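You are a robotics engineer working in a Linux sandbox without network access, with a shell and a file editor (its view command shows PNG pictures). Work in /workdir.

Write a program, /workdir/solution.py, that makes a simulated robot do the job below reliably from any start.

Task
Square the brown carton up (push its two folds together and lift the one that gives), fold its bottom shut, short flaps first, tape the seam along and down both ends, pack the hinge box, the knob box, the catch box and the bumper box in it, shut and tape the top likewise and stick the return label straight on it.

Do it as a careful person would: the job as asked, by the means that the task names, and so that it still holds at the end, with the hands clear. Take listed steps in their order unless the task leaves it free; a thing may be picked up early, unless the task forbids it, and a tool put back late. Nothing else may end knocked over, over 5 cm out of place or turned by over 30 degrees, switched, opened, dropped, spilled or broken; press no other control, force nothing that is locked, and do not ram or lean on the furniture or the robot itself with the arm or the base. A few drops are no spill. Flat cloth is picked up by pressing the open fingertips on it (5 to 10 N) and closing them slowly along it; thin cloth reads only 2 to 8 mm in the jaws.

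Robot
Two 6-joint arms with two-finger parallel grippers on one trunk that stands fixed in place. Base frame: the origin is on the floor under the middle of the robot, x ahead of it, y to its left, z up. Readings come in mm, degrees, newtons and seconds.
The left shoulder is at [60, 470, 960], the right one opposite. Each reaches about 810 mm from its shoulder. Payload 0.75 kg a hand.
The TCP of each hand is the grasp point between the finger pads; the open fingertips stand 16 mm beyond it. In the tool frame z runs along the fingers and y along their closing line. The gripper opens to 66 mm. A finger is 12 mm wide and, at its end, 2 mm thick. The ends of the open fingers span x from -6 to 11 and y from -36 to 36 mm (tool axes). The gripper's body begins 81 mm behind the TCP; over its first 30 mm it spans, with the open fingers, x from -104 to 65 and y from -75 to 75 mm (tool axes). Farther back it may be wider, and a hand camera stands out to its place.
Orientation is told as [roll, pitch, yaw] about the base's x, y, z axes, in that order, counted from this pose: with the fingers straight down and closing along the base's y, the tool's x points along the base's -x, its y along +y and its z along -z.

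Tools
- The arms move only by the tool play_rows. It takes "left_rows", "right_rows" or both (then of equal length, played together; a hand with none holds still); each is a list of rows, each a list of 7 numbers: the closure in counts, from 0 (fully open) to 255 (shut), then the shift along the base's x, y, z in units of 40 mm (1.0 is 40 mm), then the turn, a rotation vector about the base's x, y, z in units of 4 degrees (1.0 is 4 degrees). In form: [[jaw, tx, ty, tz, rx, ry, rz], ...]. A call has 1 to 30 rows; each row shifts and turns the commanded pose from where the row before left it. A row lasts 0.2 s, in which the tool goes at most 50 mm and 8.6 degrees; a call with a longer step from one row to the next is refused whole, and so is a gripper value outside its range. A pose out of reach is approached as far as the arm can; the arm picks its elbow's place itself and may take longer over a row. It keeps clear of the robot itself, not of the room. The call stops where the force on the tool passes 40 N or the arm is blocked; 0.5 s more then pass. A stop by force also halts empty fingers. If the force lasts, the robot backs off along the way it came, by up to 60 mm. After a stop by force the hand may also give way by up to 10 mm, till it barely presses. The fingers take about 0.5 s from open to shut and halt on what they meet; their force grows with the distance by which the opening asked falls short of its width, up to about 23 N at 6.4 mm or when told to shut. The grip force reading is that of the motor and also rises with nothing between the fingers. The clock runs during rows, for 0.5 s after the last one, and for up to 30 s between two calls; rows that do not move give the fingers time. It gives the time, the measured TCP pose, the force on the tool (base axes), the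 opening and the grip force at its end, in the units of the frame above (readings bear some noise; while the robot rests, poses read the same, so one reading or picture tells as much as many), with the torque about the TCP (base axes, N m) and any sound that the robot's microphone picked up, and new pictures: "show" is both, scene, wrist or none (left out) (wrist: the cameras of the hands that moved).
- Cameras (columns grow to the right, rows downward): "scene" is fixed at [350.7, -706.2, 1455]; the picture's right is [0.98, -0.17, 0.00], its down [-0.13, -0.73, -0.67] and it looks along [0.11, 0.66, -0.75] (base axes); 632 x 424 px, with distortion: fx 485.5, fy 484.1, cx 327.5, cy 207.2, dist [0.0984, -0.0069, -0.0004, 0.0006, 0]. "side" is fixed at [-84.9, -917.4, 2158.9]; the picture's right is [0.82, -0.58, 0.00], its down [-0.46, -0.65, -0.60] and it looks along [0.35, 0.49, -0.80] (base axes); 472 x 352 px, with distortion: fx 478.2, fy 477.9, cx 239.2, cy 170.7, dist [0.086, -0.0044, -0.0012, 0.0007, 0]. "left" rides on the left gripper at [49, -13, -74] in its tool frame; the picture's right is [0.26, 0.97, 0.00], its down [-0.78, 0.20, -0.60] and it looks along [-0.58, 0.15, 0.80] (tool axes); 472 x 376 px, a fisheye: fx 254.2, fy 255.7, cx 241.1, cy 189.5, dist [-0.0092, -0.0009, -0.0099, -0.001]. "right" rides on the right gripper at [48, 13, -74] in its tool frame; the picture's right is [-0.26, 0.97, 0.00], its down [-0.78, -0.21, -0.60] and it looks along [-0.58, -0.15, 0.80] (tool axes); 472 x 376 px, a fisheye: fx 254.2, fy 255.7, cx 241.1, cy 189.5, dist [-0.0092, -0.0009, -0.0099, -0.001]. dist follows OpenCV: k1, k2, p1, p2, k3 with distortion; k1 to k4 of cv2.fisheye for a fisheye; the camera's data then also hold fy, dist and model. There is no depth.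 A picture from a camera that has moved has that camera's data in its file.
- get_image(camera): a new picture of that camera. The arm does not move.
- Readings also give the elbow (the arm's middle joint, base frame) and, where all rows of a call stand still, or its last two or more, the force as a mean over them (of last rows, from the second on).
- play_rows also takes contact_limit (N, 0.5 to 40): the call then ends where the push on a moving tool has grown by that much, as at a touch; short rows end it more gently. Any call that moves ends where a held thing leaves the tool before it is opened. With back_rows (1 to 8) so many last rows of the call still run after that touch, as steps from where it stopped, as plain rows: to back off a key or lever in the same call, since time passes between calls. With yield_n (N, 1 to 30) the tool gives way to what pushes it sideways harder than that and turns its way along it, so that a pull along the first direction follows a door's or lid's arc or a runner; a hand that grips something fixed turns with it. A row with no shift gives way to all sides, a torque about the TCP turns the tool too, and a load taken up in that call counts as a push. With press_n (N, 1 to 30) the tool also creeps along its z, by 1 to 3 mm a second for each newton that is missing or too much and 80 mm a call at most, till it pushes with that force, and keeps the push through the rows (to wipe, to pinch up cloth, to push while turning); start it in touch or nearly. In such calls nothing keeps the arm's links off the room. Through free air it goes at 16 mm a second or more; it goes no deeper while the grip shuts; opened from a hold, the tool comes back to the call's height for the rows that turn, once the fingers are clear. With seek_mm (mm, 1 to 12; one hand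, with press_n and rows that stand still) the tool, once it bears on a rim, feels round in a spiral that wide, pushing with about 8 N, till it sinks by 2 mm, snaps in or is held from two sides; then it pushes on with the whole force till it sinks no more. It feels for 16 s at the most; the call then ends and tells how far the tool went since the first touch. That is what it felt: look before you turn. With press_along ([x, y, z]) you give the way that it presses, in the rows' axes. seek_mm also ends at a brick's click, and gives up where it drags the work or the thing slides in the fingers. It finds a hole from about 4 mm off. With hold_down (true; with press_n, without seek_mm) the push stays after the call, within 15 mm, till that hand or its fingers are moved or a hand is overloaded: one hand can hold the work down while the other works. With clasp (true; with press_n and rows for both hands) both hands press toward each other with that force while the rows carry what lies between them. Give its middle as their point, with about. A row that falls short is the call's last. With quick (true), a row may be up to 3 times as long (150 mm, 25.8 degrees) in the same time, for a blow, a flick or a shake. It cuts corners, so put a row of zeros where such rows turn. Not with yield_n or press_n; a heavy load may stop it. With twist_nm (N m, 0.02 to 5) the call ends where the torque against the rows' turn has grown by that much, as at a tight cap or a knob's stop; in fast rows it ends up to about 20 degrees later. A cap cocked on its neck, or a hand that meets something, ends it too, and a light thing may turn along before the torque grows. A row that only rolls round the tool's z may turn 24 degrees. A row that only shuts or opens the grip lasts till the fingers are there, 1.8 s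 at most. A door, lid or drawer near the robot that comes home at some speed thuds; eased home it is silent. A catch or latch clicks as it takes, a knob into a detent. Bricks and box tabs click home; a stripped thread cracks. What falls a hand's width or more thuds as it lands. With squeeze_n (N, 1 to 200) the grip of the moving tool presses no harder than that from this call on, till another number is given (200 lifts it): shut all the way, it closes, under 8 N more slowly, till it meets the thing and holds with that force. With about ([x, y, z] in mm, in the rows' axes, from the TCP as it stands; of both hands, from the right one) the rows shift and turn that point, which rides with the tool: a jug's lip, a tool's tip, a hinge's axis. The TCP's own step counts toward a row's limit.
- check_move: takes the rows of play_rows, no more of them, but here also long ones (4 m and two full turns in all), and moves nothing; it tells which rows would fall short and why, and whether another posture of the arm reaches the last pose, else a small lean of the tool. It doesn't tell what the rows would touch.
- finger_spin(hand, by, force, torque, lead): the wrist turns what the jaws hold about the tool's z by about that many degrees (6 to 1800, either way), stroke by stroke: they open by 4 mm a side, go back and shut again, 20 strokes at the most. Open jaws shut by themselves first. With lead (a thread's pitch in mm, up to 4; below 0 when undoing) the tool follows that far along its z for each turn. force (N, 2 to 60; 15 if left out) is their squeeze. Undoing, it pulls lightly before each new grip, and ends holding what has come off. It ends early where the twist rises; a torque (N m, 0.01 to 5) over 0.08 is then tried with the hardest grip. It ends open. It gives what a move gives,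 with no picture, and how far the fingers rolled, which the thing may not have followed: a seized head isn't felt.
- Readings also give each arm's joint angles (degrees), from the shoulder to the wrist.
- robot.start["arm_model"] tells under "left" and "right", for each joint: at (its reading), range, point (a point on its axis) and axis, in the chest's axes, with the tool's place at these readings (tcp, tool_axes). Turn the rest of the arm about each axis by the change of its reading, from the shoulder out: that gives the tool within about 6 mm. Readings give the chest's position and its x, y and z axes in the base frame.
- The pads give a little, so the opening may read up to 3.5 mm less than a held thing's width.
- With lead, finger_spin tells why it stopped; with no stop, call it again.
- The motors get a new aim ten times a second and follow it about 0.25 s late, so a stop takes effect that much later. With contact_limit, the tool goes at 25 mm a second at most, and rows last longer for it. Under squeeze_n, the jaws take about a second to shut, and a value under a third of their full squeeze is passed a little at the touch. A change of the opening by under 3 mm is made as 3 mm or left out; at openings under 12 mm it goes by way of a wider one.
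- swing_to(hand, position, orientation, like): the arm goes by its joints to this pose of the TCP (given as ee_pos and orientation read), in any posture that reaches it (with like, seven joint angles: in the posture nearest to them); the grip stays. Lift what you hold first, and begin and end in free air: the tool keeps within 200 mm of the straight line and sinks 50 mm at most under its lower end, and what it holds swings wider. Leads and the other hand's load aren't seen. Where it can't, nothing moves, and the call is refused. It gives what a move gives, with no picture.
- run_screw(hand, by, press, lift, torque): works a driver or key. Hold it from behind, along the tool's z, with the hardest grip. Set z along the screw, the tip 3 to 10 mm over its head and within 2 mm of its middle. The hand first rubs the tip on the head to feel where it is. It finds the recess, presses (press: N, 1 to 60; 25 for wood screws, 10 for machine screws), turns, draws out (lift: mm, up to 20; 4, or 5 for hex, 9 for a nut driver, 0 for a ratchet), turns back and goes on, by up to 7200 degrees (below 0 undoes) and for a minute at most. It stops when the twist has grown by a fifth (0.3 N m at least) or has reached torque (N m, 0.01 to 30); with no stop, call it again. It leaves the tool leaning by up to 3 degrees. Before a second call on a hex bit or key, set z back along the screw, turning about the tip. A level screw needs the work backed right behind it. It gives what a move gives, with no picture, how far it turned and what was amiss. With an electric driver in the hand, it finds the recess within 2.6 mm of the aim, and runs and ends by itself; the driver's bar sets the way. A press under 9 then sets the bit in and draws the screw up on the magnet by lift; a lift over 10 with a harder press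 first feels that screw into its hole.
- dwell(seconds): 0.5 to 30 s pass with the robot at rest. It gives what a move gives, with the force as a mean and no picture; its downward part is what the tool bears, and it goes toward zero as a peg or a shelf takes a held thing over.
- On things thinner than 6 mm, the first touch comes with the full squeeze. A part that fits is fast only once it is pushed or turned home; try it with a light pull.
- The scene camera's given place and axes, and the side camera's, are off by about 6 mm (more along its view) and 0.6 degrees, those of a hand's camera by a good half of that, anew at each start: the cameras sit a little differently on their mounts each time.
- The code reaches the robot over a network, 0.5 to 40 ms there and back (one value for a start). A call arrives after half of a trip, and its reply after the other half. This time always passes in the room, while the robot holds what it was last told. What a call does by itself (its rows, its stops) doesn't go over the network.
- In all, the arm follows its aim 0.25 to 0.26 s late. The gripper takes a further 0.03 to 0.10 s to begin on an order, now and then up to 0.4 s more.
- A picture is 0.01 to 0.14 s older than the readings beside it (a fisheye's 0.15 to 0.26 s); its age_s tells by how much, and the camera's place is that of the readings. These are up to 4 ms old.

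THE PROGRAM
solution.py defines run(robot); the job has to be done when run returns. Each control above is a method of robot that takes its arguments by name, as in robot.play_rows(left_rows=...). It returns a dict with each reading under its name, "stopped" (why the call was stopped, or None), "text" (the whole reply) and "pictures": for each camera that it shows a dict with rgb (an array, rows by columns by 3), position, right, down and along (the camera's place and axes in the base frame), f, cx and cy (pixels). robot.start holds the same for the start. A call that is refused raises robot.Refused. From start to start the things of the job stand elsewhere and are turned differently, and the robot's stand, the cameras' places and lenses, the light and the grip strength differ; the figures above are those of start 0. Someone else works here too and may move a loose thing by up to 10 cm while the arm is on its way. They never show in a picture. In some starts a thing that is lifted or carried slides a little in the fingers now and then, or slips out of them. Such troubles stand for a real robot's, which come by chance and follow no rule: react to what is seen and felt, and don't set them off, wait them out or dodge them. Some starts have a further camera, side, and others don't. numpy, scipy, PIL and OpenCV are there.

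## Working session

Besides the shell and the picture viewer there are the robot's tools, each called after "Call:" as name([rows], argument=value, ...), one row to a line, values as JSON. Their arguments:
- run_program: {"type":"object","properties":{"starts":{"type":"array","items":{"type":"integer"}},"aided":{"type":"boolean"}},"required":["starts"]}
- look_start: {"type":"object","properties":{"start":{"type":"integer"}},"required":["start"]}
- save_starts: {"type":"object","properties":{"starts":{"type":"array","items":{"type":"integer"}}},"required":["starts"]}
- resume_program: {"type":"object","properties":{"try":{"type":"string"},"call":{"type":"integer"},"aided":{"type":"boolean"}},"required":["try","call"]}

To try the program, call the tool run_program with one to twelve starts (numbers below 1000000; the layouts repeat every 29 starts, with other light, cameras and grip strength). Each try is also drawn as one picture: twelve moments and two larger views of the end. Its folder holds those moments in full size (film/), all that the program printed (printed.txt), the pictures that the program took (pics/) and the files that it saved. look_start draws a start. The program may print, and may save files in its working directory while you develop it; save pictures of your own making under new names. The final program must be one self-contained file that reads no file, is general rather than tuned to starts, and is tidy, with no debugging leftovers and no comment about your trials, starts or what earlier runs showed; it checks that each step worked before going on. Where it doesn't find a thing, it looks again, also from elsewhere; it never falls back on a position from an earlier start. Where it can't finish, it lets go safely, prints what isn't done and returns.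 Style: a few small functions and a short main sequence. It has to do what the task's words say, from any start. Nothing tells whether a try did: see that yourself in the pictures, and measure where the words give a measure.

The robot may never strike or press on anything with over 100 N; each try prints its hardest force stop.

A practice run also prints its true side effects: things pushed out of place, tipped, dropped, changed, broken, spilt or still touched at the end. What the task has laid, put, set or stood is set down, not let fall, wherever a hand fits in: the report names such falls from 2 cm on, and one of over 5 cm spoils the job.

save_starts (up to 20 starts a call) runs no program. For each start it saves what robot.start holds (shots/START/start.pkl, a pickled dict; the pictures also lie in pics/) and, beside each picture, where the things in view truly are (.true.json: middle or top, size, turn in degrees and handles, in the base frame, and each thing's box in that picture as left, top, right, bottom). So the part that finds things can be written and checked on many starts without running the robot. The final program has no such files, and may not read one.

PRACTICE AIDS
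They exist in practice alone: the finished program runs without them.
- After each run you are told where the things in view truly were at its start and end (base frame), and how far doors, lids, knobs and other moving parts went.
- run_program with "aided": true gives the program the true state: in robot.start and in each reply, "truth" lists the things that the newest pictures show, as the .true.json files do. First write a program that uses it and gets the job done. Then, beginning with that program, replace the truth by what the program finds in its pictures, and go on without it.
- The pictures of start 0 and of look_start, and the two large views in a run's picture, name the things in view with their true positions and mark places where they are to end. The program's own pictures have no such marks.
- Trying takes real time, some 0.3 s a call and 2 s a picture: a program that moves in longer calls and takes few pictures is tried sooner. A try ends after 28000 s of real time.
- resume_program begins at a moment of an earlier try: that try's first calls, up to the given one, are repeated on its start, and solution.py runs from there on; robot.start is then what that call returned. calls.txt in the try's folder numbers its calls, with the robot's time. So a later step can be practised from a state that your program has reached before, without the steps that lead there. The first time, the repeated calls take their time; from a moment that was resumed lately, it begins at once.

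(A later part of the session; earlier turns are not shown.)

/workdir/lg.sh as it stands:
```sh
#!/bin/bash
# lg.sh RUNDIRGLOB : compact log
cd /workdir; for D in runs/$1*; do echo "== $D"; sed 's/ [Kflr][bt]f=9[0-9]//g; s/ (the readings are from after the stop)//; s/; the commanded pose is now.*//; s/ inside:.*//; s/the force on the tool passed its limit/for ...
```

```bash
cd /workdir; for s in 0 1 2; do W=135 ./lg.sh 101_start$s | sed -n '1p;/take_gun/,$p' | grep -v "^\[take\|^\[put" | head -36; done
```

```text
== runs/101_start0
   held 1.1,-0.7,-0.9,-0.2 0.82/111 189,-35,160
   -126,-48,-12,6  rd -82,5,-23 #150 tr -127,2,-41 p-9 s-1 y-2 h 197,5,156 F 2,-6,-8 w25
   -126,-48,-12,8  rd -63,6,-14 #152 tr -127,-19,-44 p-7 s-6 y-7 h 213,27,138 F -0,-5,-7 w27
   -126,-48,-12,10  rd -44,6,-8 #154 tr -126,-34,-52 p-6 s-8 y-10 h 223,49,126 F -1,-4,-6 w30
  FAILED lay_tape the tape does not stick
[lay_tape] #154 t=302  lw=87 carton:342,-131,866 y-48 t90
   held -0.6,0.6,2.4,-0.1 0.58/76 183,-34,165
Trying again: the tape does not stick.
   held 0.1,6.2,7.5,-0.1 0.86/114 194,-34,153
   held 0.9,-0.5,-0.9,-0.2 0.85/108 193,-35,156
   -126,-48,-12,6  rd -81,5,-25 #196 tr -124,3,-43 p-9 s-1 y-1 h 202,5,153 F 1,-4,-7 w25
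   -126,-48,-12,8  rd -61,6,-15 #198 tr -125,-20,-46 p-7 s-6 y-6 h 217,28,134 F 1,-6,-8 w27
   -126,-48,-12,10  rd -44,6,-11 #200 tr -127,-38,-54 p-5 s-9 y-11 h 227,50,117 F -1,-4,-8 w30
  FAILED lay_tape the tape does not stick
[lay_tape] #200 t=391  lw=87 carton:341,-131,866 y-48 t90
   held 0.3,1.1,1.9,-0.3 0.62/81 182,-35,168
Trying again: the tape does not stick.
   held 2.0,6.1,7.7,-0.1 0.83/108 196,-34,154
   held 0.8,-0.2,-1.1,-0.2 0.84/110 194,-35,158
   -126,-48,-12,6  rd -82,4,-26 #242 tr -124,2,-45 p-10 s-1 y-2 h 203,4,154 F 1,-4,-7 w25
   -126,-48,-12,8  rd -62,6,-17 #244 tr -127,-20,-48 p-7 s-6 y-6 h 218,29,134 F 1,-5,-8 w27
   -126,-48,-12,10  rd -43,7,-10 #246 tr -127,-36,-55 p-5 s-9 y-9 h 228,52,120 F 0,-5,-8 w30
  FAILED lay_tape the tape does not stick
[lay_tape] #246 t=482  lw=87 carton:341,-132,866 y-49 t90
   held -0.8,1.6,4.0,-0.1 0.58/76 187,-34,161
Gave up because the tape does not stick. Not done: shut and tape the bottom, turn it over, pack the boxes, shut and tape the top, stick
== runs/101_start1
   held 7.2,-0.5,-0.2,-0.1 0.90/103 198,-34,162
   -126,-48,-12,6 rip rd -87,4,-27 #172 tr -125,4,-43 p-11 s0 y-2 h 203,9,157 F 2,-4,-9 w24
   -126,-34,-12,8 rip rd -78,5,-8 #174 tr -124,-1,-27 p-10 s-1 y-3 h 206,17,152 F 1,-6,-9 w25
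   -126,-18,-12,8 rip rd -77,5,9 #176 tr -125,-4,-11 p-10 s-2 y-3 h 208,19,150 F 2,-6,-10 w25
   -124,14,-5,0  rd -116,0,18 #178 tr -124,-6,14 p-5 s-2 y-1 h 207,-25,154 F -8,9,1 w22
   -100,23,2  rd -102,-1,25 #180 tr -109,-7,21 p3 s-2 y-1 h 208,-25,155 F -6,8,-0 w22
   -100,15,5,1,9 rip rd -100,-5,17 #182 tr -106,-11,13 p6 s-2 y1 h 209,-26,156 F -4,5,8 w22
   -74,15,6,1,10 rip rd -69,-6,17 #184 tr -78,-10,13 p7 s-2 y-1 h 207,-23,158 F -3,4,8 w22
   90,15,10,1,10 ripripriprip rd 99,-7,17 #188 tr 90,-13,13 p9 s-1 y-0 h 206,-24,160 F -1,-1,4 w22
   144,-8,50  rd 141,1,2 #190 tr 132,-5,-0 p51 s-1 y-1 h 208,-29,164 F -5,-4,-5 w22
   138,-17,83  rd 137,1,-9 #192 tr 128,-1,-13 p83 s-0 y-1 h 208,-37,168 F -6,-4,-2 w22
   139,-25,83  rd 138,1,-12 #194 tr 129,-2,-17 p83 s-1 y-1 h 207,-37,167 F -3,-2,-2 w22
   139,-30,83  rd 138,1,-17 #196 tr 129,-2,-21 p83 s-1 y-1 h 208,-37,167 F -5,-5,-2 w22
   126,-34,83,-7 rip rd 129,-3,-11 #198 tr 126,-1,-28 p83 s-2 y-3 h 202,-51,169 F 6,-3,-1 w22
   126,-60,83,-7,1 rip rd 128,-5,-42 #200 tr 126,-0,-59 p82 s-2 y-3 h 201,-51,170 F 4,-6,-0 w22
   142,-54,82  rd 139,0,-40 #202 tr 138,2,-57 p79 s-1 y-1 h 202,-51,169 F -4,-4,-3 w22
[lay_tape] #202 t=369  Ktf=2 lw=87 carton:307,-125,866 y-49 t90
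  #203 leave_carton:4 {'heard': 'snap'}
   tape 56,57,56,61,57,59,55,57,57,56,54 | 89,88,88,88 | 36,38,36,34
  #218 !! hands (99, 0) slack (-4, 'l', 3)
  #218 STOP ['carry_carton:7', 'lay_down:3'] row 20 (right hand): force at 49 N; the command
  FAILED lay_down a move was stopped: row 20 (right hand): force at 49 N
[lay_down] #218 t=407  lw=87 carton:313,-114,866 y-49 t90
Trying again: a move was stopped: row 20 (right hand): force at 49 N
  #219 !! hands (99, 0) slack (0, 'l', 0)
  #225 !! hands (99, 0) slack (-4, 'l', 3)
  #225 STOP ['carry_carton:7', 'lay_down:3'] row 20 (right hand): force at 47 N; the command
  FAILED lay_down a move was stopped: row 20 (right hand): force at 47 N
[lay_down] #225 t=427  lw=87 carton:321,-112,866 y-49 t90
Trying again: a move was stopped: row 20 (right hand): force at 47 N
  #226 !! hands (99, 0) slack (0, 'l', 0)
  #232 !! hands (99, 0) slack (-4, 'l', 3)
  #232 STOP ['carry_carton:7', 'lay_down:3'] row 20 (right hand): force at 46 N; the command
  FAILED lay_down a move was stopped: row 20 (right hand): force at 46 N
[lay_down] #232 t=448  lw=87 carton:328,-110,866 y-48 t90
== runs/101_start2
   held 0.3,-1.1,-1.0,-0.1 0.81/108 184,-34,169
   -126,-48,-12,6 rip rd -92,4,-28 #175 tr -124,8,-40 p-10 s1 y-2 h 187,-3,169 F -0,-4,-8 w24
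   -126,-34,-12,8 rip rd -83,4,-9 #177 tr -125,2,-25 p-9 s-1 y-2 h 191,7,164 F -1,-5,-8 w25
   -126,-19,-12,8 rip rd -80,5,8 #179 tr -125,2,-10 p-8 s-1 y-2 h 192,11,162 F -0,-5,-9 w25
   -124,14,-5,0  rd -116,1,18 #181 tr -119,1,15 p-5 s-1 y0 h 189,-34,168 F -5,7,-2 w22
   -100,23,2  rd -102,1,27 #183 tr -106,-1,24 p4 s-1 y-1 h 190,-33,165 F -5,8,0 w22
   -100,15,5,1,9 rip rd -98,-6,16 #185 tr -102,-9,14 p6 s-2 y-2 h 190,-34,164 F -3,5,6 w22
   -74,15,6,1,10 rip rd -69,-7,16 #187 tr -74,-10,14 p7 s-2 y-1 h 191,-33,164 F -3,5,6 w22
   90,15,10,1,10 ripriprip rd 101,-3,17 #191 tr 93,-7,13 p10 s-1 y1 h 193,-31,166 F -2,-3,2 w22
   144,-8,50  rd 143,1,3 #193 tr 135,-3,-0 p51 s-1 y-1 h 193,-34,165 F -5,-5,-6 w22
   138,-17,83  rd 136,1,-3 #195 tr 129,-2,-5 p83 s-1 y-0 h 191,-36,166 F -7,-6,-2 w22
   140,-29,83  rd 137,1,-11 #197 tr 129,-2,-14 p84 s-1 y-0 h 191,-37,166 F -5,-5,-2 w22
   141,-35,83  rd 138,1,-18 #199 tr 130,-4,-19 p84 s-1 y0 h 192,-35,165 F -7,-5,-2 w22
   126,-34,83,-7 rip rd 129,-3,-8 #201 tr 126,-2,-26 p83 s-3 y-3 h 185,-52,168 F 7,-2,-1 w22
   126,-60,83,-7,1 rip rd 128,-3,-36 #203 tr 125,-0,-54 p82 s-3 y-2 h 185,-53,169 F 2,-5,-1 w22
   142,-54,82  rd 141,2,-36 #205 tr 139,5,-54 p79 s-2 y-2 h 185,-52,170 F -7,-5,-2 w22
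[lay_tape] #205 t=402  Ktf=2 lw=87 carton:321,-130,866 y-48 t90
  #206 leave_carton:4 {'heard': 'snap'}
   tape 45,39,37,34,56,70,67,67,68,64,56 | 88,87,90,89 | 18,18,18,19
  #221 !! hands (99, 0) slack (-5, 'l', 3)
  #221 STOP ['carry_carton:7', 'lay_down:3'] row 20 (right hand): force at 48 N; the command
  FAILED lay_down a move was stopped: row 20 (right hand): force at 48 N
[lay_down] #221 t=441  lw=87 carton:332,-127,866 y-44 t90
Trying again: a move was stopped: row 20 (right hand): force at 48 N
  #222 !! hands (99, 0) slack (-2, 'l', 0)
  #224 !! hands (99, 0) slack (0, 'l', 0)
  #228 !! hands (99, 0) slack (-5, 'l', 3)
  #228 STOP ['carry_carton:7', 'lay_down:3'] row 20 (right hand): force at 54 N; the command
  FAILED lay_down a move was stopped: row 20 (right hand): force at 54 N
[lay_down] #228 t=462  lw=87 carton:339,-132,866 y-41 t90
Trying again: a move was stopped: row 20 (right hand): force at 54 N
  #229 !! hands (99, 0) slack (0, 'l', 0)
  #235 !! hands (99, 0) slack (-5, 'l', 3)
  #235 STOP ['carry_carton:7', 'lay_down:3'] row 20 (right hand): force at 47 N; the command
  FAILED lay_down a move was stopped: row 20 (right hand): force at 47 N
```

```bash
cd /workdir; for d in runs/101*; do echo $d $(stat -c %y $d/log.txt | cut -c12-19); done | tr '\n' ' '; W=125 ./lg.sh 101_start3 | sed -n '1p;/take_gun/,$p' | grep -v "^\[take\|^\[put" | head -20;  W=125 ./lg.sh 101_start4 | sed -n '1p;/take_gun/,$p' | grep -v "^\[take\|^\[put" | head -42; W=125 ./lg.sh 101_start5 | grep -v "^\[take\|^\[put\|^\[carry\|pick l" | head -56
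```

```text
runs/101_start0 02:03:44 runs/101_start1 02:02:34 runs/101_start2 02:03:05 runs/101_start3 02:05:03 runs/101_start4 02:07:17 runs/101_start5 02:07:13 == runs/101_start3
   held 0.5,-0.3,-0.2,-0.1 0.81/98 186,-36,171
   -126,-48,-12,6 rip rd -80,4,-21 #159 tr -124,-2,-40 p-10 s-1 y-2 h 195,14,163 F 3,-5,-8 w24
   -126,-34,-12,8 rip rd -69,3,-2 #161 tr -125,-11,-26 p-8 s-3 y-4 h 200,27,155 F 2,-6,-8 w26
   -126,-21,-12,8  rd -66,6,13 #163 tr -124,-12,-13 p-9 s-3 y-4 h 202,29,153 F -4,-2,-4 w26
   -124,14,-5,0  rd -115,3,24 #165 tr -125,-17,18 p-5 s-4 y-3 h 205,-23,154 F -9,8,1 w22
   -100,23,2  rd -100,0,31 #167 tr -109,-22,25 p4 s-5 y-3 h 207,-25,154 F -5,8,1 w22
   -100,15,2  rd -101,0,23 #169 tr -110,-22,18 p4 s-5 y-1 h 207,-25,153 F -5,7,-0 w22
   -100,15,5,1,9  rd -96,-6,19 #171 tr -105,-28,15 p6 s-6 y-2 h 207,-25,154 F -5,6,6 w22
   -74,15,6,1,10  rd -70,-7,19 #173 tr -79,-26,14 p7 s-5 y0 h 206,-25,157 F -4,5,8 w22
  #176 roll:2 {'heard': 'snap'}
   90,15,10,1,10 snap rd 106,-6,19 #177 tr 98,-26,14 p9 s-5 y-1 h 205,-26,157 F -1,-3,2 w22
  FAILED lay_tape the tape broke
[lay_tape] #177 t=347  lw=90 carton:322,-128,866 y-51 t90
   held 9.3,11.0,6.5,-0.2 0.88/107 196,-34,166
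Trying again: the tape broke.
   held 7.6,12.6,3.7,-0.4 0.89/114 186,-35,175
   held 0.4,-0.4,0.1,-0.0 0.79/106 186,-35,175
   -126,-48,-12,6 rip rd -82,4,-20 #218 tr -123,1,-38 p-11 s-1 y-1 h 193,12,169 F 2,-4,-7 w24
   -126,-34,-12,8 rip rd -69,3,-3 #220 tr -125,-11,-27 p-9 s-3 y-2 h 200,27,160 F 3,-5,-8 w26
== runs/101_start4
   held 0.3,-0.9,-0.5,-0.0 0.82/101 184,-37,168
   -126,-48,-12,6 rip rd -89,4,-24 #169 tr -126,4,-39 p-9 s-0 y-1 h 190,1,166 F -1,-2,-6 w24
   -126,-34,-12,8 rip rd -78,4,-7 #171 tr -126,-4,-27 p-8 s-2 y-3 h 196,14,159 F 1,-5,-8 w25
   -126,-19,-12,8 rip rd -74,6,11 #173 tr -127,-7,-11 p-8 s-3 y-4 h 198,18,155 F 1,-6,-8 w26
   -124,14,-5,0  rd -115,1,20 #175 tr -122,-6,15 p-5 s-2 y-0 h 195,-32,161 F -3,4,-4 w22
   -100,23,2  rd -99,1,29 #177 tr -104,-8,25 p3 s-2 y-1 h 196,-34,160 F -5,6,-2 w22
   -101,17,2  rd -100,1,24 #179 tr -105,-7,21 p3 s-2 y-1 h 194,-35,160 F -4,7,-0 w22
   -100,15,5,1,9 rip rd -97,-7,17 #181 tr -103,-15,13 p6 s-3 y0 h 195,-33,161 F -4,6,6 w22
   -74,15,6,1,10 rip rd -67,-7,17 #183 tr -72,-15,13 p6 s-3 y0 h 196,-34,161 F -3,5,8 w22
  #186 roll:2 {'heard': 'rip, rip, snap, rip'}
   90,15,10,1,10 ripripsnaprip rd 99,-4,18 #187 tr 94,-12,13 p9 s-2 y1 h 195,-34,163 F -1,-4,2 w22
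  FAILED lay_tape the tape broke
[lay_tape] #187 t=360  lw=89 carton:314,-131,866 y-48 t90
  #188 leave_carton:4 {'heard': 'snap'}
   held 7.3,2.1,4.9,-0.3 0.92/115 195,-35,163
Trying again: the tape broke.
  #208 !! hands (6, 4) slack (10, 'r', 6)
  #210 !! hands (10, 0) slack (12, 'r', 0)
[fold_long_flaps] #210 t=416  lw=89 carton:317,-130,866 y-48 t90
  #217 !! hands (6, 4) slack (10, 'r', 6)
  #219 !! hands (10, 0) slack (12, 'r', 0)
[fold_long_flaps] #219 t=437  lw=89 carton:321,-128,866 y-48 t90
  #226 !! hands (6, 4) slack (10, 'r', 6)
  #228 !! hands (10, 0) slack (12, 'r', 0)
[fold_long_flaps] #228 t=458  lw=89 carton:324,-127,866 y-48 t90
  #235 !! hands (6, 4) slack (10, 'r', 6)
  #237 !! hands (10, 0) slack (12, 'r', 0)
[fold_long_flaps] #237 t=480  lw=89 carton:327,-125,866 y-48 t90
  #244 !! hands (6, 4) slack (11, 'r', 6)
  #246 !! hands (10, 0) slack (12, 'r', 0)
[fold_long_flaps] #246 t=502  lw=89 carton:331,-123,866 y-48 t90
  #253 !! hands (6, 4) slack (11, 'r', 6)
  #255 !! hands (10, 0) slack (12, 'r', 0)
[fold_long_flaps] #255 t=524  lw=89 rbf=100 carton:334,-122,866 y-48 t90
Trying again: the flaps do not stay folded.
   held 0.1,4.6,3.1,-0.6 0.90/117 183,-36,166
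   held 3.1,-1.0,-0.4,0.2 0.80/110 185,-35,169
   -126,-48,-12,6 rip rd -90,5,-27 #295 tr -125,3,-42 p-10 s-0 y-1 h 191,2,166 F 1,-6,-8 w24
   -126,-34,-12,8 rip rd -80,5,-9 #297 tr -126,-4,-29 p-9 s-2 y-3 h 196,14,159 F -0,-6,-8 w25
   -126,-16,-12,8  rd -76,6,11 #299 tr -127,-6,-11 p-8 s-2 y-2 h 198,19,156 F 1,-7,-8 w26
   -124,14,-5,0  rd -115,1,16 #301 tr -117,-6,13 p-5 s-2 y-2 h 195,-33,162 F -4,6,-2 w22
== runs/101_start5
[draw_nearer catch] #43 t=94  lw=2 carton:434,-287,742 y-83
[draw_nearer bumper] #61 t=138  lw=2 carton:434,-287,742 y-83
  #69_14 box bumper 522,-61,297 err -16,22,-7 0.94/21 
[draw_nearer bumper] #69 t=157 
[draw_nearer bumper] #77 t=176  lw=2 carton:434,-287,742 y-83
[draw_nearer bumper] #85 t=196  lw=2 carton:434,-287,742 y-83
[make_room] #95 t=217  lw=2 carton:434,-287,742 y-83
[bring_round] #125 t=273  lw=2 carton:476,-191,742 y-115
[square] #139 t=314  lw=91 carton:485,-192,742 y-118
[stand_up] #157 t=342  lw=89 carton:308,-127,866 y-49 t90
[fold_short_flaps] #175 t=377  lw=88 carton:307,-127,866 y-48 t90
  #182 !! hands (6, 4) slack (10, 'r', 6)
  #184 !! hands (10, 0) slack (12, 'r', 0)
[fold_long_flaps] #184 t=400  Kbf=53 fbf=53 ftf=2 lw=88 carton:303,-131,866 y-47 t90
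Trying again: the carton could not be brought to its place.
   held 7.0,2.7,2.9,-0.0 0.95/100 189,-33,170
   held -0.1,-0.6,-0.8,-0.2 0.91/100 187,-34,172
   -126,-48,-12,6 rip rd -91,3,-21 #274 tr -126,-1,-33 p-10 s0 y-0 h 191,-0,170 F 2,-6,-9 w24
   -126,-34,-12,8  rd -79,4,-2 #276 tr -125,-11,-21 p-10 s-2 y-1 h 199,12,162 F 2,-6,-9 w25
   -126,-24,-12,8  rd -77,4,9 #278 tr -126,-14,-11 p-9 s-3 y-2 h 200,16,159 F 2,-7,-9 w25
   -124,14,-5,0  rd -114,1,26 #280 tr -123,-12,23 p-4 s-2 y2 h 197,-28,164 F -8,8,2 w22
   -100,23,2  rd -100,2,33 #282 tr -108,-12,31 p3 s-2 y2 h 198,-29,164 F -6,8,2 w22
   -100,13,2  rd -101,-0,22 #284 tr -107,-17,20 p3 s-3 y0 h 199,-30,162 F -6,8,2 w22
   -100,15,5,1,9  rd -96,-8,16 #286 tr -103,-24,15 p6 s-4 y0 h 199,-30,162 F -4,6,5 w22
   -74,15,6,1,10  rd -65,-9,17 #288 tr -71,-24,14 p6 s-4 y0 h 199,-31,163 F -4,6,5 w22
  #291 roll:2 {'heard': 'snap'}
   90,15,10,1,10 snap rd 113,-8,17 #292 tr 110,-22,14 p7 s-4 y2 h 201,-31,161 F 0,-1,-2 w22
  FAILED lay_tape the tape broke
[lay_tape] #292 t=598  lw=92 carton:317,-112,866 y-50 t90
   held 11.7,1.6,5.1,0.3 0.98/103 200,-32,165
Trying again: the tape broke.
   held 7.7,0.9,1.3,-0.3 0.92/113 186,-35,174
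   held 0.5,-1.5,-1.0,-0.2 0.87/107 184,-35,177
   -126,-48,-12,6 rip rd -90,4,-21 #333 tr -124,1,-32 p-11 s1 y0 h 186,-6,176 F 2,-8,-9 w23
   -126,-34,-12,8  rd -80,4,-2 #335 tr -126,-9,-19 p-10 s-1 y-0 h 192,7,170 F 3,-7,-10 w24
   -126,-23,-12,8 rip rd -78,6,11 #337 tr -125,-8,-8 p-10 s-1 y-0 h 194,10,169 F 3,-8,-11 w25
   -124,14,-5,0  rd -117,0,24 #339 tr -130,-10,22 p-4 s-1 y1 h 190,-28,173 F -9,9,3 w22
   -100,23,2  rd -99,-2,33 #341 tr -111,-10,31 p3 s-1 y1 h 190,-30,173 F -5,8,1 w22
   -101,13,2  rd -100,-2,22 #343 tr -112,-10,21 p4 s-1 y3 h 190,-29,174 F -5,8,1 w22
   -100,15,5,1,9  rd -101,-13,11 #345 tr -114,-22,10 p6 s-3 y2 h 189,-29,174 F -6,7,3 w22
   -74,15,6,1,10  rd -95,-20,11 #347 tr -112,-27,10 p11 s-3 y-1 h 190,-25,175 F -5,2,-1 w22
   90,15,10,1,10  rd 59,-19,5 #351 tr -104,-31,14 p26 s-12 y-30 h 208,15,157 F -5,5,-4 w25
  FAILED lay_tape the tape does not follow the seam
[lay_tape] #351 t=704  Kbf=68 Ktf=-2 fbf=39 lw=92 carton:416,-187,868 y-26 t90
  #352 leave_carton:4 {'heard': 'snap'}
   held 18.3,-4.5,-14.5,-0.6 0.87/93 142,-36,224
Gave up because the tape does not follow the seam. Not done: shut and tape the bottom, turn it over, pack the boxes, shut and
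```

```bash
cd /workdir; ls; wc -l s/*; cat mk.sh; cat e/full.py; cat lg.sh
```

```text
P
P1
P2
P3
P4
__pycache__
base.py
d
e
exp
geo.py
last.sh
last_old.sh
lg.sh
mk.sh
mont.py
pics
runs
s
shots
solution.py
src
start0
sub.py
t_a.py
t_cal.py
t_cal2.py
t_cal3.py
t_cl.py
t_cl2.py
t_col.py
t_col2.py
t_f.py
t_f2.py
t_fit.py
t_g1.py
t_g2.py
t_g3.py
t_gun.py
t_id.py
t_id2.py
t_js.py
t_k.py
t_kin.py
t_kp.py
t_kp2.py
t_lag.py
t_lay.py
t_lay2.py
t_p1.py
t_p2.py
t_p3.py
t_p4.py
t_p5.py
t_p6.py
t_pack.py
t_pack2.py
t_r1.py
t_r2.py
t_r3.py
t_r4.py
t_r5.py
t_s1.py
t_s2.py
t_shape.py
t_st.py
t_tape.py
t_tape2.py
t_truth.py
t_v1.py
t_view.py
t_x.py
tl.py
v
vis.py
  188 s/1geo.py
  235 s/2see.py
  136 s/3rig.py
  100 s/4job.py
  143 s/5boxes.py
  103 s/6carton.py
  190 s/7flaps.py
   92 s/8pack.py
  197 s/8tape.py
   63 s/8xlabel.py
   81 s/9run.py
 1528 total
#!/bin/bash
# mk.sh e/X.py [try call]   (try: 068 or 068_start6)
cd /workdir; cat s/[0-9]*.py d/dev.py d/hooks.py "$1" > solution.py
if [ -n "$2" ]; then echo "RESUME = '$(base64 -w0 $(ls runs/$2*/ck_$3.bin | head -1))'" >> solution.py; fi
python3 -m py_compile solution.py
def run(robot):
    job, steps = begin(robot), list(STEPS)[FIRST:]
    try:
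        while steps:
            say('==', list(STEPS).index(steps[0]), steps[0]); mark(job, 'step')
            STEPS[steps[0]](job)
            del steps[0]
        job.park(*job.hands); mark(job, 'done')
        print("The carton is packed, taped and labelled.")
    except Failed as trouble:
        withdraw(job)
        print(f"Gave up because {trouble}. Not done: {', '.join(steps)}.")
FIRST = 0; GUN[0] = 1; cv2.setNumThreads(1)
#!/bin/bash
# lg.sh RUNDIRGLOB : compact log
cd /workdir; for D in runs/$1*; do echo "== $D"; sed 's/ [Kflr][bt]f=9[0-9]//g; s/ (the readings are from after the stop)//; s/; the commanded pose is now.*//; s/ inside:.*//; s/the force on the tool passed its limit/force/; s/stopped in //' $D/log.txt | grep -v '^\[step\|^== ' | cut -c1-${W:-150}; grep -A30 Traceback $D/printed.txt | tail -5 | cut -c1-200; ln -sfn /workdir/$D/pics /workdir/P; done
```

```bash
cd /workdir; cat s/1geo.py s/3rig.py
```

```text
"""Erects, packs, tapes and labels the carton. Millimetres, degrees and newtons, in the base frame."""
import re
from contextlib import suppress

import cv2
import numpy as np
from scipy.linalg import block_diag
from scipy.spatial.transform import Rotation

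TABLE = 740.0
UP = np.array([0.0, 0.0, 1.0])
SHOULDER = {"left": np.array([60.0, 470.0, 960.0]), "right": np.array([60.0, -470.0, 960.0])}
STIFFNESS = np.array([78.0, 250, 227, 38, 70, 10])  # N m per radian, from the waist to the wrist
TIP = 16.0
RIM, FLAP = 103, 74  # the height of the carton's walls, and what its open flaps add
OPEN, SHUT = 0, 255
BOXES = {"catch": (70, 44, 28), "bumper": (60, 40, 24), "hinge": (92, 50, 30), "knob": (78, 52, 40)}
BOX_PAINTS = {"catch": ("red", "white"), "bumper": ("yellow", "grass", "white"), "hinge": ("blue", "white"), "knob": ("green", "white")}
FOOTPRINT = np.array([(s, w, 0) for s in np.linspace(-0.5, 0.5, 7) for w in np.linspace(-0.5, 0.5, 5)])


class Failed(Exception):
    pass


# ---------------------------------------------------------------- geometry

def vec(*v):
    return np.array(v, float)


def unit(v):
    return np.asarray(v, float) / np.linalg.norm(v)


def sin(deg):
    return np.sin(np.radians(deg))


def cos(deg):
    return np.cos(np.radians(deg))


def heading(deg):
    return vec(cos(deg), sin(deg), 0)


def bearing(v):
    return float(np.degrees(np.arctan2(v[1], v[0])))


def wrap(deg, about=0.0, period=360.0):
    return (deg - about + period / 2) % period - period / 2 + about


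def spun(degrees):
    return cv2.Rodrigues(np.radians(degrees))[0]


def turn(axis, deg):
    return spun(unit(axis) * deg)


def rotvec(R):
    return Rotation.from_matrix(R).as_rotvec(degrees=True)


def tool(azimuth, tilt, roll=0.0):
    """Tool axes: the fingers lean from straight down by tilt towards azimuth, then roll about themselves."""
    return turn(UP, azimuth) @ turn((0, 1, 0), -tilt) @ np.diag([-1.0, 1, -1]) @ turn(UP, roll)


def at_tip(point, R, *jaw, aside=0.0):
    """The way point that puts the fingertips at a point; with aside, the upper fingertip that far from the middle (lower, if negative)."""
    return (point - TIP * R[:, 2] - np.sign(R[2, 1]) * aside * R[:, 1], R, *jaw)


def jaw_for(width):
    return int(round(SHUT * (1 - width / 66)))


class Frame:
    """A place on the table, and the size of what stands there. Its coordinates are s along u, w along v and z above the table."""

    def __init__(self, x, y, yaw, size=(0, 0, 0)):
        self.c, self.yaw, self.u, self.v = vec(x, y, TABLE), yaw, heading(yaw), heading(yaw + 90)
        self.pose, self.size = vec(x, y, yaw), vec(*size)

    def at(self, s, w, z):
        return self.c + s * self.u + w * self.v + z * UP

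    def of(self, p):
        return (p - self.c) @ np.array([self.u, self.v, UP]).T

    def moved(self, s, w, size=None):
        return Frame(*self.at(s, w, 0)[:2], self.yaw, self.size if size is None else size)

    def towards(self, other, share):
        return Frame(*(self.pose + share * (other.pose - self.pose)), self.size)

    def footprint(self):
        return self.c + FOOTPRINT * self.size @ np.array([self.u, self.v, UP])


def clearance(points, things):
    """How far the points keep from the nearest of some things; negative inside one."""
    gaps = [(abs(F.of(points)) - F.size * (0.5, 0.5, 1)).max(1).min() for F in things]
    return min(gaps, default=99)


def gap(F, things):
    return min(clearance(F.footprint(), things), *(clearance(thing.footprint(), [F]) for thing in things))


# ---------------------------------------------------------------- the arm

def joints(side, p, R):
    """Waist, shoulder, elbow, forearm roll, wrist bend and wrist roll for a TCP pose; the arm is straight if it is too far."""
    w = p - 200 * R[:, 2] - SHOULDER[side]
    d = np.clip(np.linalg.norm(w), 60, 605.8)
    upper = np.degrees(np.arctan2(np.hypot(w[0], w[1]), w[2]) - np.arccos((305.9 ** 2 + d * d - 300 ** 2) / (2 * 305.9 * d)))
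    fore = upper + 180 - np.degrees(np.arccos((305.9 ** 2 + 300 ** 2 - d * d) / (2 * 305.9 * 300)))
    M = tool(bearing(w), 180 - fore).T @ R
    return vec(bearing(w), upper - 11.3, fore - upper + 11.3, bearing(M[:, 2]), bearing((M[2, 2], np.hypot(*M[:2, 2]))), bearing((-M[2, 0], M[2, 1])))


def posed(side, q):
    """The TCP pose for these joint angles."""
    out, upper, fore = heading(q[0]), q[1] + 11.3, q[1] + q[2]
    wrist = SHOULDER[side] + 305.9 * (sin(upper) * out + cos(upper) * UP) + 300 * (sin(fore) * out + cos(fore) * UP)
    R = tool(q[0], 180 - fore) @ turn(UP, q[3]) @ turn((0, 1, 0), q[4]) @ turn(UP, q[5])
    return wrist + 200 * R[:, 2], R


def nudged(side, p, R, change):
    """The pose after the joints have turned a little."""
    q = joints(side, p, R)
    after, R = posed(side, q + change)
    return p + after - posed(side, q)[0], R


def pushing(side, pose, force, torque=None):
    """The way point at which the soft joints, held at the pose, exert a force and a torque about the TCP (or else at the fingertips)."""
    p, R = pose[:2]
    torque = np.cross(TIP * R[:, 2], force) if torque is None else torque
    loads = [(q - p) @ force + np.radians(rotvec(Q @ R.T)) @ torque for q, Q in (nudged(side, p, R, e) for e in np.eye(6))]
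    return (*nudged(side, p, R, 3.283 * vec(*loads) / STIFFNESS), *pose[2:])


def slack(side, p, R, *_):
    """The least that a pose leaves of the joints' ranges, the arm's reach and the way to its stand; negative where it can't be had."""
    q, reach = joints(side, p, R)[1:], 604 - np.linalg.norm(p - 200 * R[:, 2] - SHOULDER[side])
    stand = (p + BODY @ R.T - (195, 1e4, 855)).max(1).min()
    return min(*(q - (-99, -99, -168, 12, -168)), *((68, 175, 168, 122, 168) - q), reach, stand)


def ease(side, path):
    """The least slack along a path; negative where the wrist would have to flip."""
    flips = np.abs(np.diff([joints(side, *w[:2]) for w in path], axis=0)).max(initial=0) > 170
    return min(-50 if flips else 99, *(slack(side, *w) for w in path))


def lattice(x, y, z):
    return np.stack(np.meshgrid(*(np.linspace(a, b, 2 + int((b - a) / 14)) for a, b in (x, y, z))), -1).reshape(-1, 3)


# Points of the hand behind its fingers, in tool axes: finger roots, rail, both cameras and wrist.
BODY = np.vstack([lattice((-37, 20), (-60, 60), (-75, -52)), lattice((-22, 22), (-75, 75), (-100, -75)), lattice((45, 65), (-26, 26), (-92, -72)),
                  lattice((-104, -55), (-21, 21), (-125, -80)), lattice((-28, 28), (-35, 35), (-215, -100))])
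FINGERS = np.array([(x, side * (33 + thick * share), z) for z, thick in ((16, 2), (4, 7), (-8, 13), (-20, 18), (-35, 25))
                    for x in (-7, 11) for side in (-1, 1) for share in (0, 1)], float)
HAND = np.vstack([BODY, FINGERS])


def above(p, R, floor):
    """The pose, raised if need be till all of the hand is that high above the table."""
    return p + max(0, TABLE + floor - p[2] - (HAND @ R[2]).min()) * UP, R


def within_reach(side, p, R):
    """The pose, drawn towards the shoulder if it would stretch the arm."""
    w = p - 200 * R[:, 2] - SHOULDER[side]
    excess = np.hypot(*w[:2]) - np.sqrt(max(598 ** 2 - w[2] ** 2, 0))
    return p - max(excess, 0) * heading(bearing(w)), R


def cloud(p, R, *_):
    return p + HAND @ R.T


# ---------------------------------------------------------------- moving and looking

class Hand:
    """One arm: its pose as read, the reading aimed at, and the command that should bring that reading about."""

    def __init__(self, name, calibration):
        self.name, self.calibration, self.jaw = name, calibration, OPEN

    def corrected(self, p, R, sign=1):
        return nudged(self.name, p, R, sign * self.calibration.of(self.name)[6:])

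    @property
    def pose(self):
        return self.corrected(*self.reading)

    @property
    def aim(self):
        return self.corrected(*self.target)

    def tip(self, aside=0.0):
        p, R = self.pose
        return p + TIP * R[:, 2] + np.sign(R[2, 1]) * aside * R[:, 1]

    def read(self, reply, anew):
        R = Rotation.from_euler("xyz", reply[self.name + "_orientation"], degrees=True).as_matrix() @ tool(0, 0)
        self.reading, self.width = (vec(*reply[self.name + "_ee_pos"]), R), reply[self.name + "_gripper_width"]
        self.force = vec(*reply[self.name + "_contact_force"])
        if anew:
            self.target, self.drift = self.reading, np.zeros(3)
            self.command = self.lead(*self.aim, self.jaw)

    def trim(self):
        """In free air, what the hand is off its aim goes into the next command."""
        self.command = (self.command[0] + self.reading[0] - self.target[0], *self.command[1:])

    def lead(self, p, R, jaw):
        """Makes the pose the hand's aim, and gives the command that allows for the joints' errors, sag and friction."""
        before, self.target, self.jaw = joints(self.name, *self.target), self.corrected(p, R, -1), jaw
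        q = joints(self.name, *self.target)
        self.drift = np.clip(self.drift + (q - before)[:3] / 0.15, -1, 1)
        load = 6.6 * sin(q[1] + 11.3) + 4.0 * sin(q[1] + q[2])
        extra = vec(0.1, 0.28 + 0.06 * load, 0.42) * self.drift - vec(0, 0.25 + 0.11 * load, 0.45)
        return (*nudged(self.name, *self.target, np.r_[extra, 0, 0, 0]), jaw)


def split(poses, goals, length, angle):
    """Steps from the poses to the goals, as many for every hand, within a length, an angle and what shoulder and elbow do with ease."""
    n = 1
    for h in goals:
        (p, R), (p1, R1) = poses[h][:2], goals[h][:2]
        a, b = joints(h.name, p, R), joints(h.name, p1, R1)
        n = int(np.ceil(max(n, np.linalg.norm(p1 - p) / length, np.linalg.norm(rotvec(R1 @ R.T)) / angle,
                            abs(b[1] - a[1]) / np.interp(b[1], (25, 55), (7, 4)), abs(b[2] - a[2]) / 9)))
    between = lambda a, b, k: (a[0] + k * (b[0] - a[0]), spun(k * rotvec(b[1] @ a[1].T)) @ a[1], b[2])
    return [{h: between(poses[h], goals[h], k / n) for h in goals} for k in range(1, n + 1)]


def flight(hand, goal, floor):
    """Way points that rise, cross joint by joint with all of the hand above the floor height, and come down on the goal."""
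    lifted = lambda pose: within_reach(hand.name, *above(*pose[:2], floor))
    a, b = (joints(hand.name, *lifted(pose)) for pose in (hand.aim, goal))
    way = [lifted(posed(hand.name, a + (b - a) * k)) for k in np.linspace(0, 1, 7)]
    return way[:1] + [(*pose, *goal[2:]) for pose in way[1:]] + [goal]


class Rig:
    """The two arms and the cameras."""

    def __init__(self, robot):
        self.robot, self.calibration = robot, Calibration()
        self.left, self.right = self.hands = Hand("left", self.calibration), Hand("right", self.calibration)
        self.note(robot.start, True)
        self.first = [self.view(*item) for item in robot.start["pictures"].items()]
        self.fixed = [view.camera for view in self.first if not view.read]

    def note(self, reply, anew=False):
        self.reply = reply
        for hand in self.hands:
            hand.read(reply, anew)

    def view(self, camera, data):
        return View(camera, data, self.calibration, {hand.name: hand.reading for hand in self.hands}.get(camera))

    def look(self, *cameras):
        return [self.view(name, self.robot.get_image(camera=name)["pictures"][name]) for name in cameras]

    def move(self, paths, speed=150.0, spin=35.0, rest=0, **options):
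        """The hands go through their way points (TCP, axes[, jaw]) together. Gives the sounds heard meanwhile."""
        paths = {h: [path] if isinstance(path, tuple) else path for h, path in paths.items()}
        steps, heard = [{h: h.command for h in paths}], ""
        for i in range(max(map(len, paths.values()))):
            goals = {h: (*path[min(i, len(path) - 1)], h.jaw)[:3] for h, path in paths.items()}
            for step in split({h: h.aim for h in paths}, goals, 0.2 * speed, 0.2 * spin):
                steps += split(steps[-1], {h: h.lead(*step[h]) for h in paths}, 49.0, 8.4)
        steps += steps[-1:] * rest
        for first in range(0, len(steps) - 1, 30):
            part, rows = steps[first:first + 31], {}
            for h in paths:
                poses, h.command = [step[h] for step in part], part[-1][h]
                rows[h.name + "_rows"] = [[int(b[2]), *((b[0] - a[0]) / 40).tolist(), *(rotvec(b[1] @ a[1].T) / 4).tolist()]
                                          for a, b in zip(poses, poses[1:])]
            reply = self.robot.play_rows(**rows, **options)
            short = re.findall(r"short by ([\d.]+) mm and ([\d.]+) degrees", reply["text"])
            stop = reply["stopped"] or ("out of reach" if any(float(mm) > 12 or float(deg) > 6 for mm, deg in short) else None)
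            self.note(reply, bool(stop))
            if stop:
                raise Failed(f"a move was stopped: {stop}")
            heard += reply.get("heard") or ""
        return heard

    def settle(self, paths, speed=150.0, spin=35.0):
        """A move that comes to rest in free air."""
        self.move(paths, speed, spin, rest=2)
        for hand in paths:
            hand.trim()

    def fly(self, goals, floor=195):
        self.settle({h: flight(h, goal, floor) for h, goal in goals.items()}, 220, 42)

    def shift(self, hand, by, **options):
        p, R = hand.aim
        self.move({hand: (p + by, R)}, **options)

    def grip(self, hand, jaw, rest=2, **options):
        self.move({hand: (*hand.aim, jaw)}, rest=rest, **options)

    def wait(self, seconds):
        self.note(self.robot.dwell(seconds=seconds))


def gaze(target, distance, azimuth, tilt, roll=0.0):
    """The hand's pose that has a target well in view of its camera, beside the fingers."""
    R = tool(azimuth, tilt, roll)
    return target - R @ vec(48 - distance * sin(15), 0, distance * cos(15) - 74), R
```

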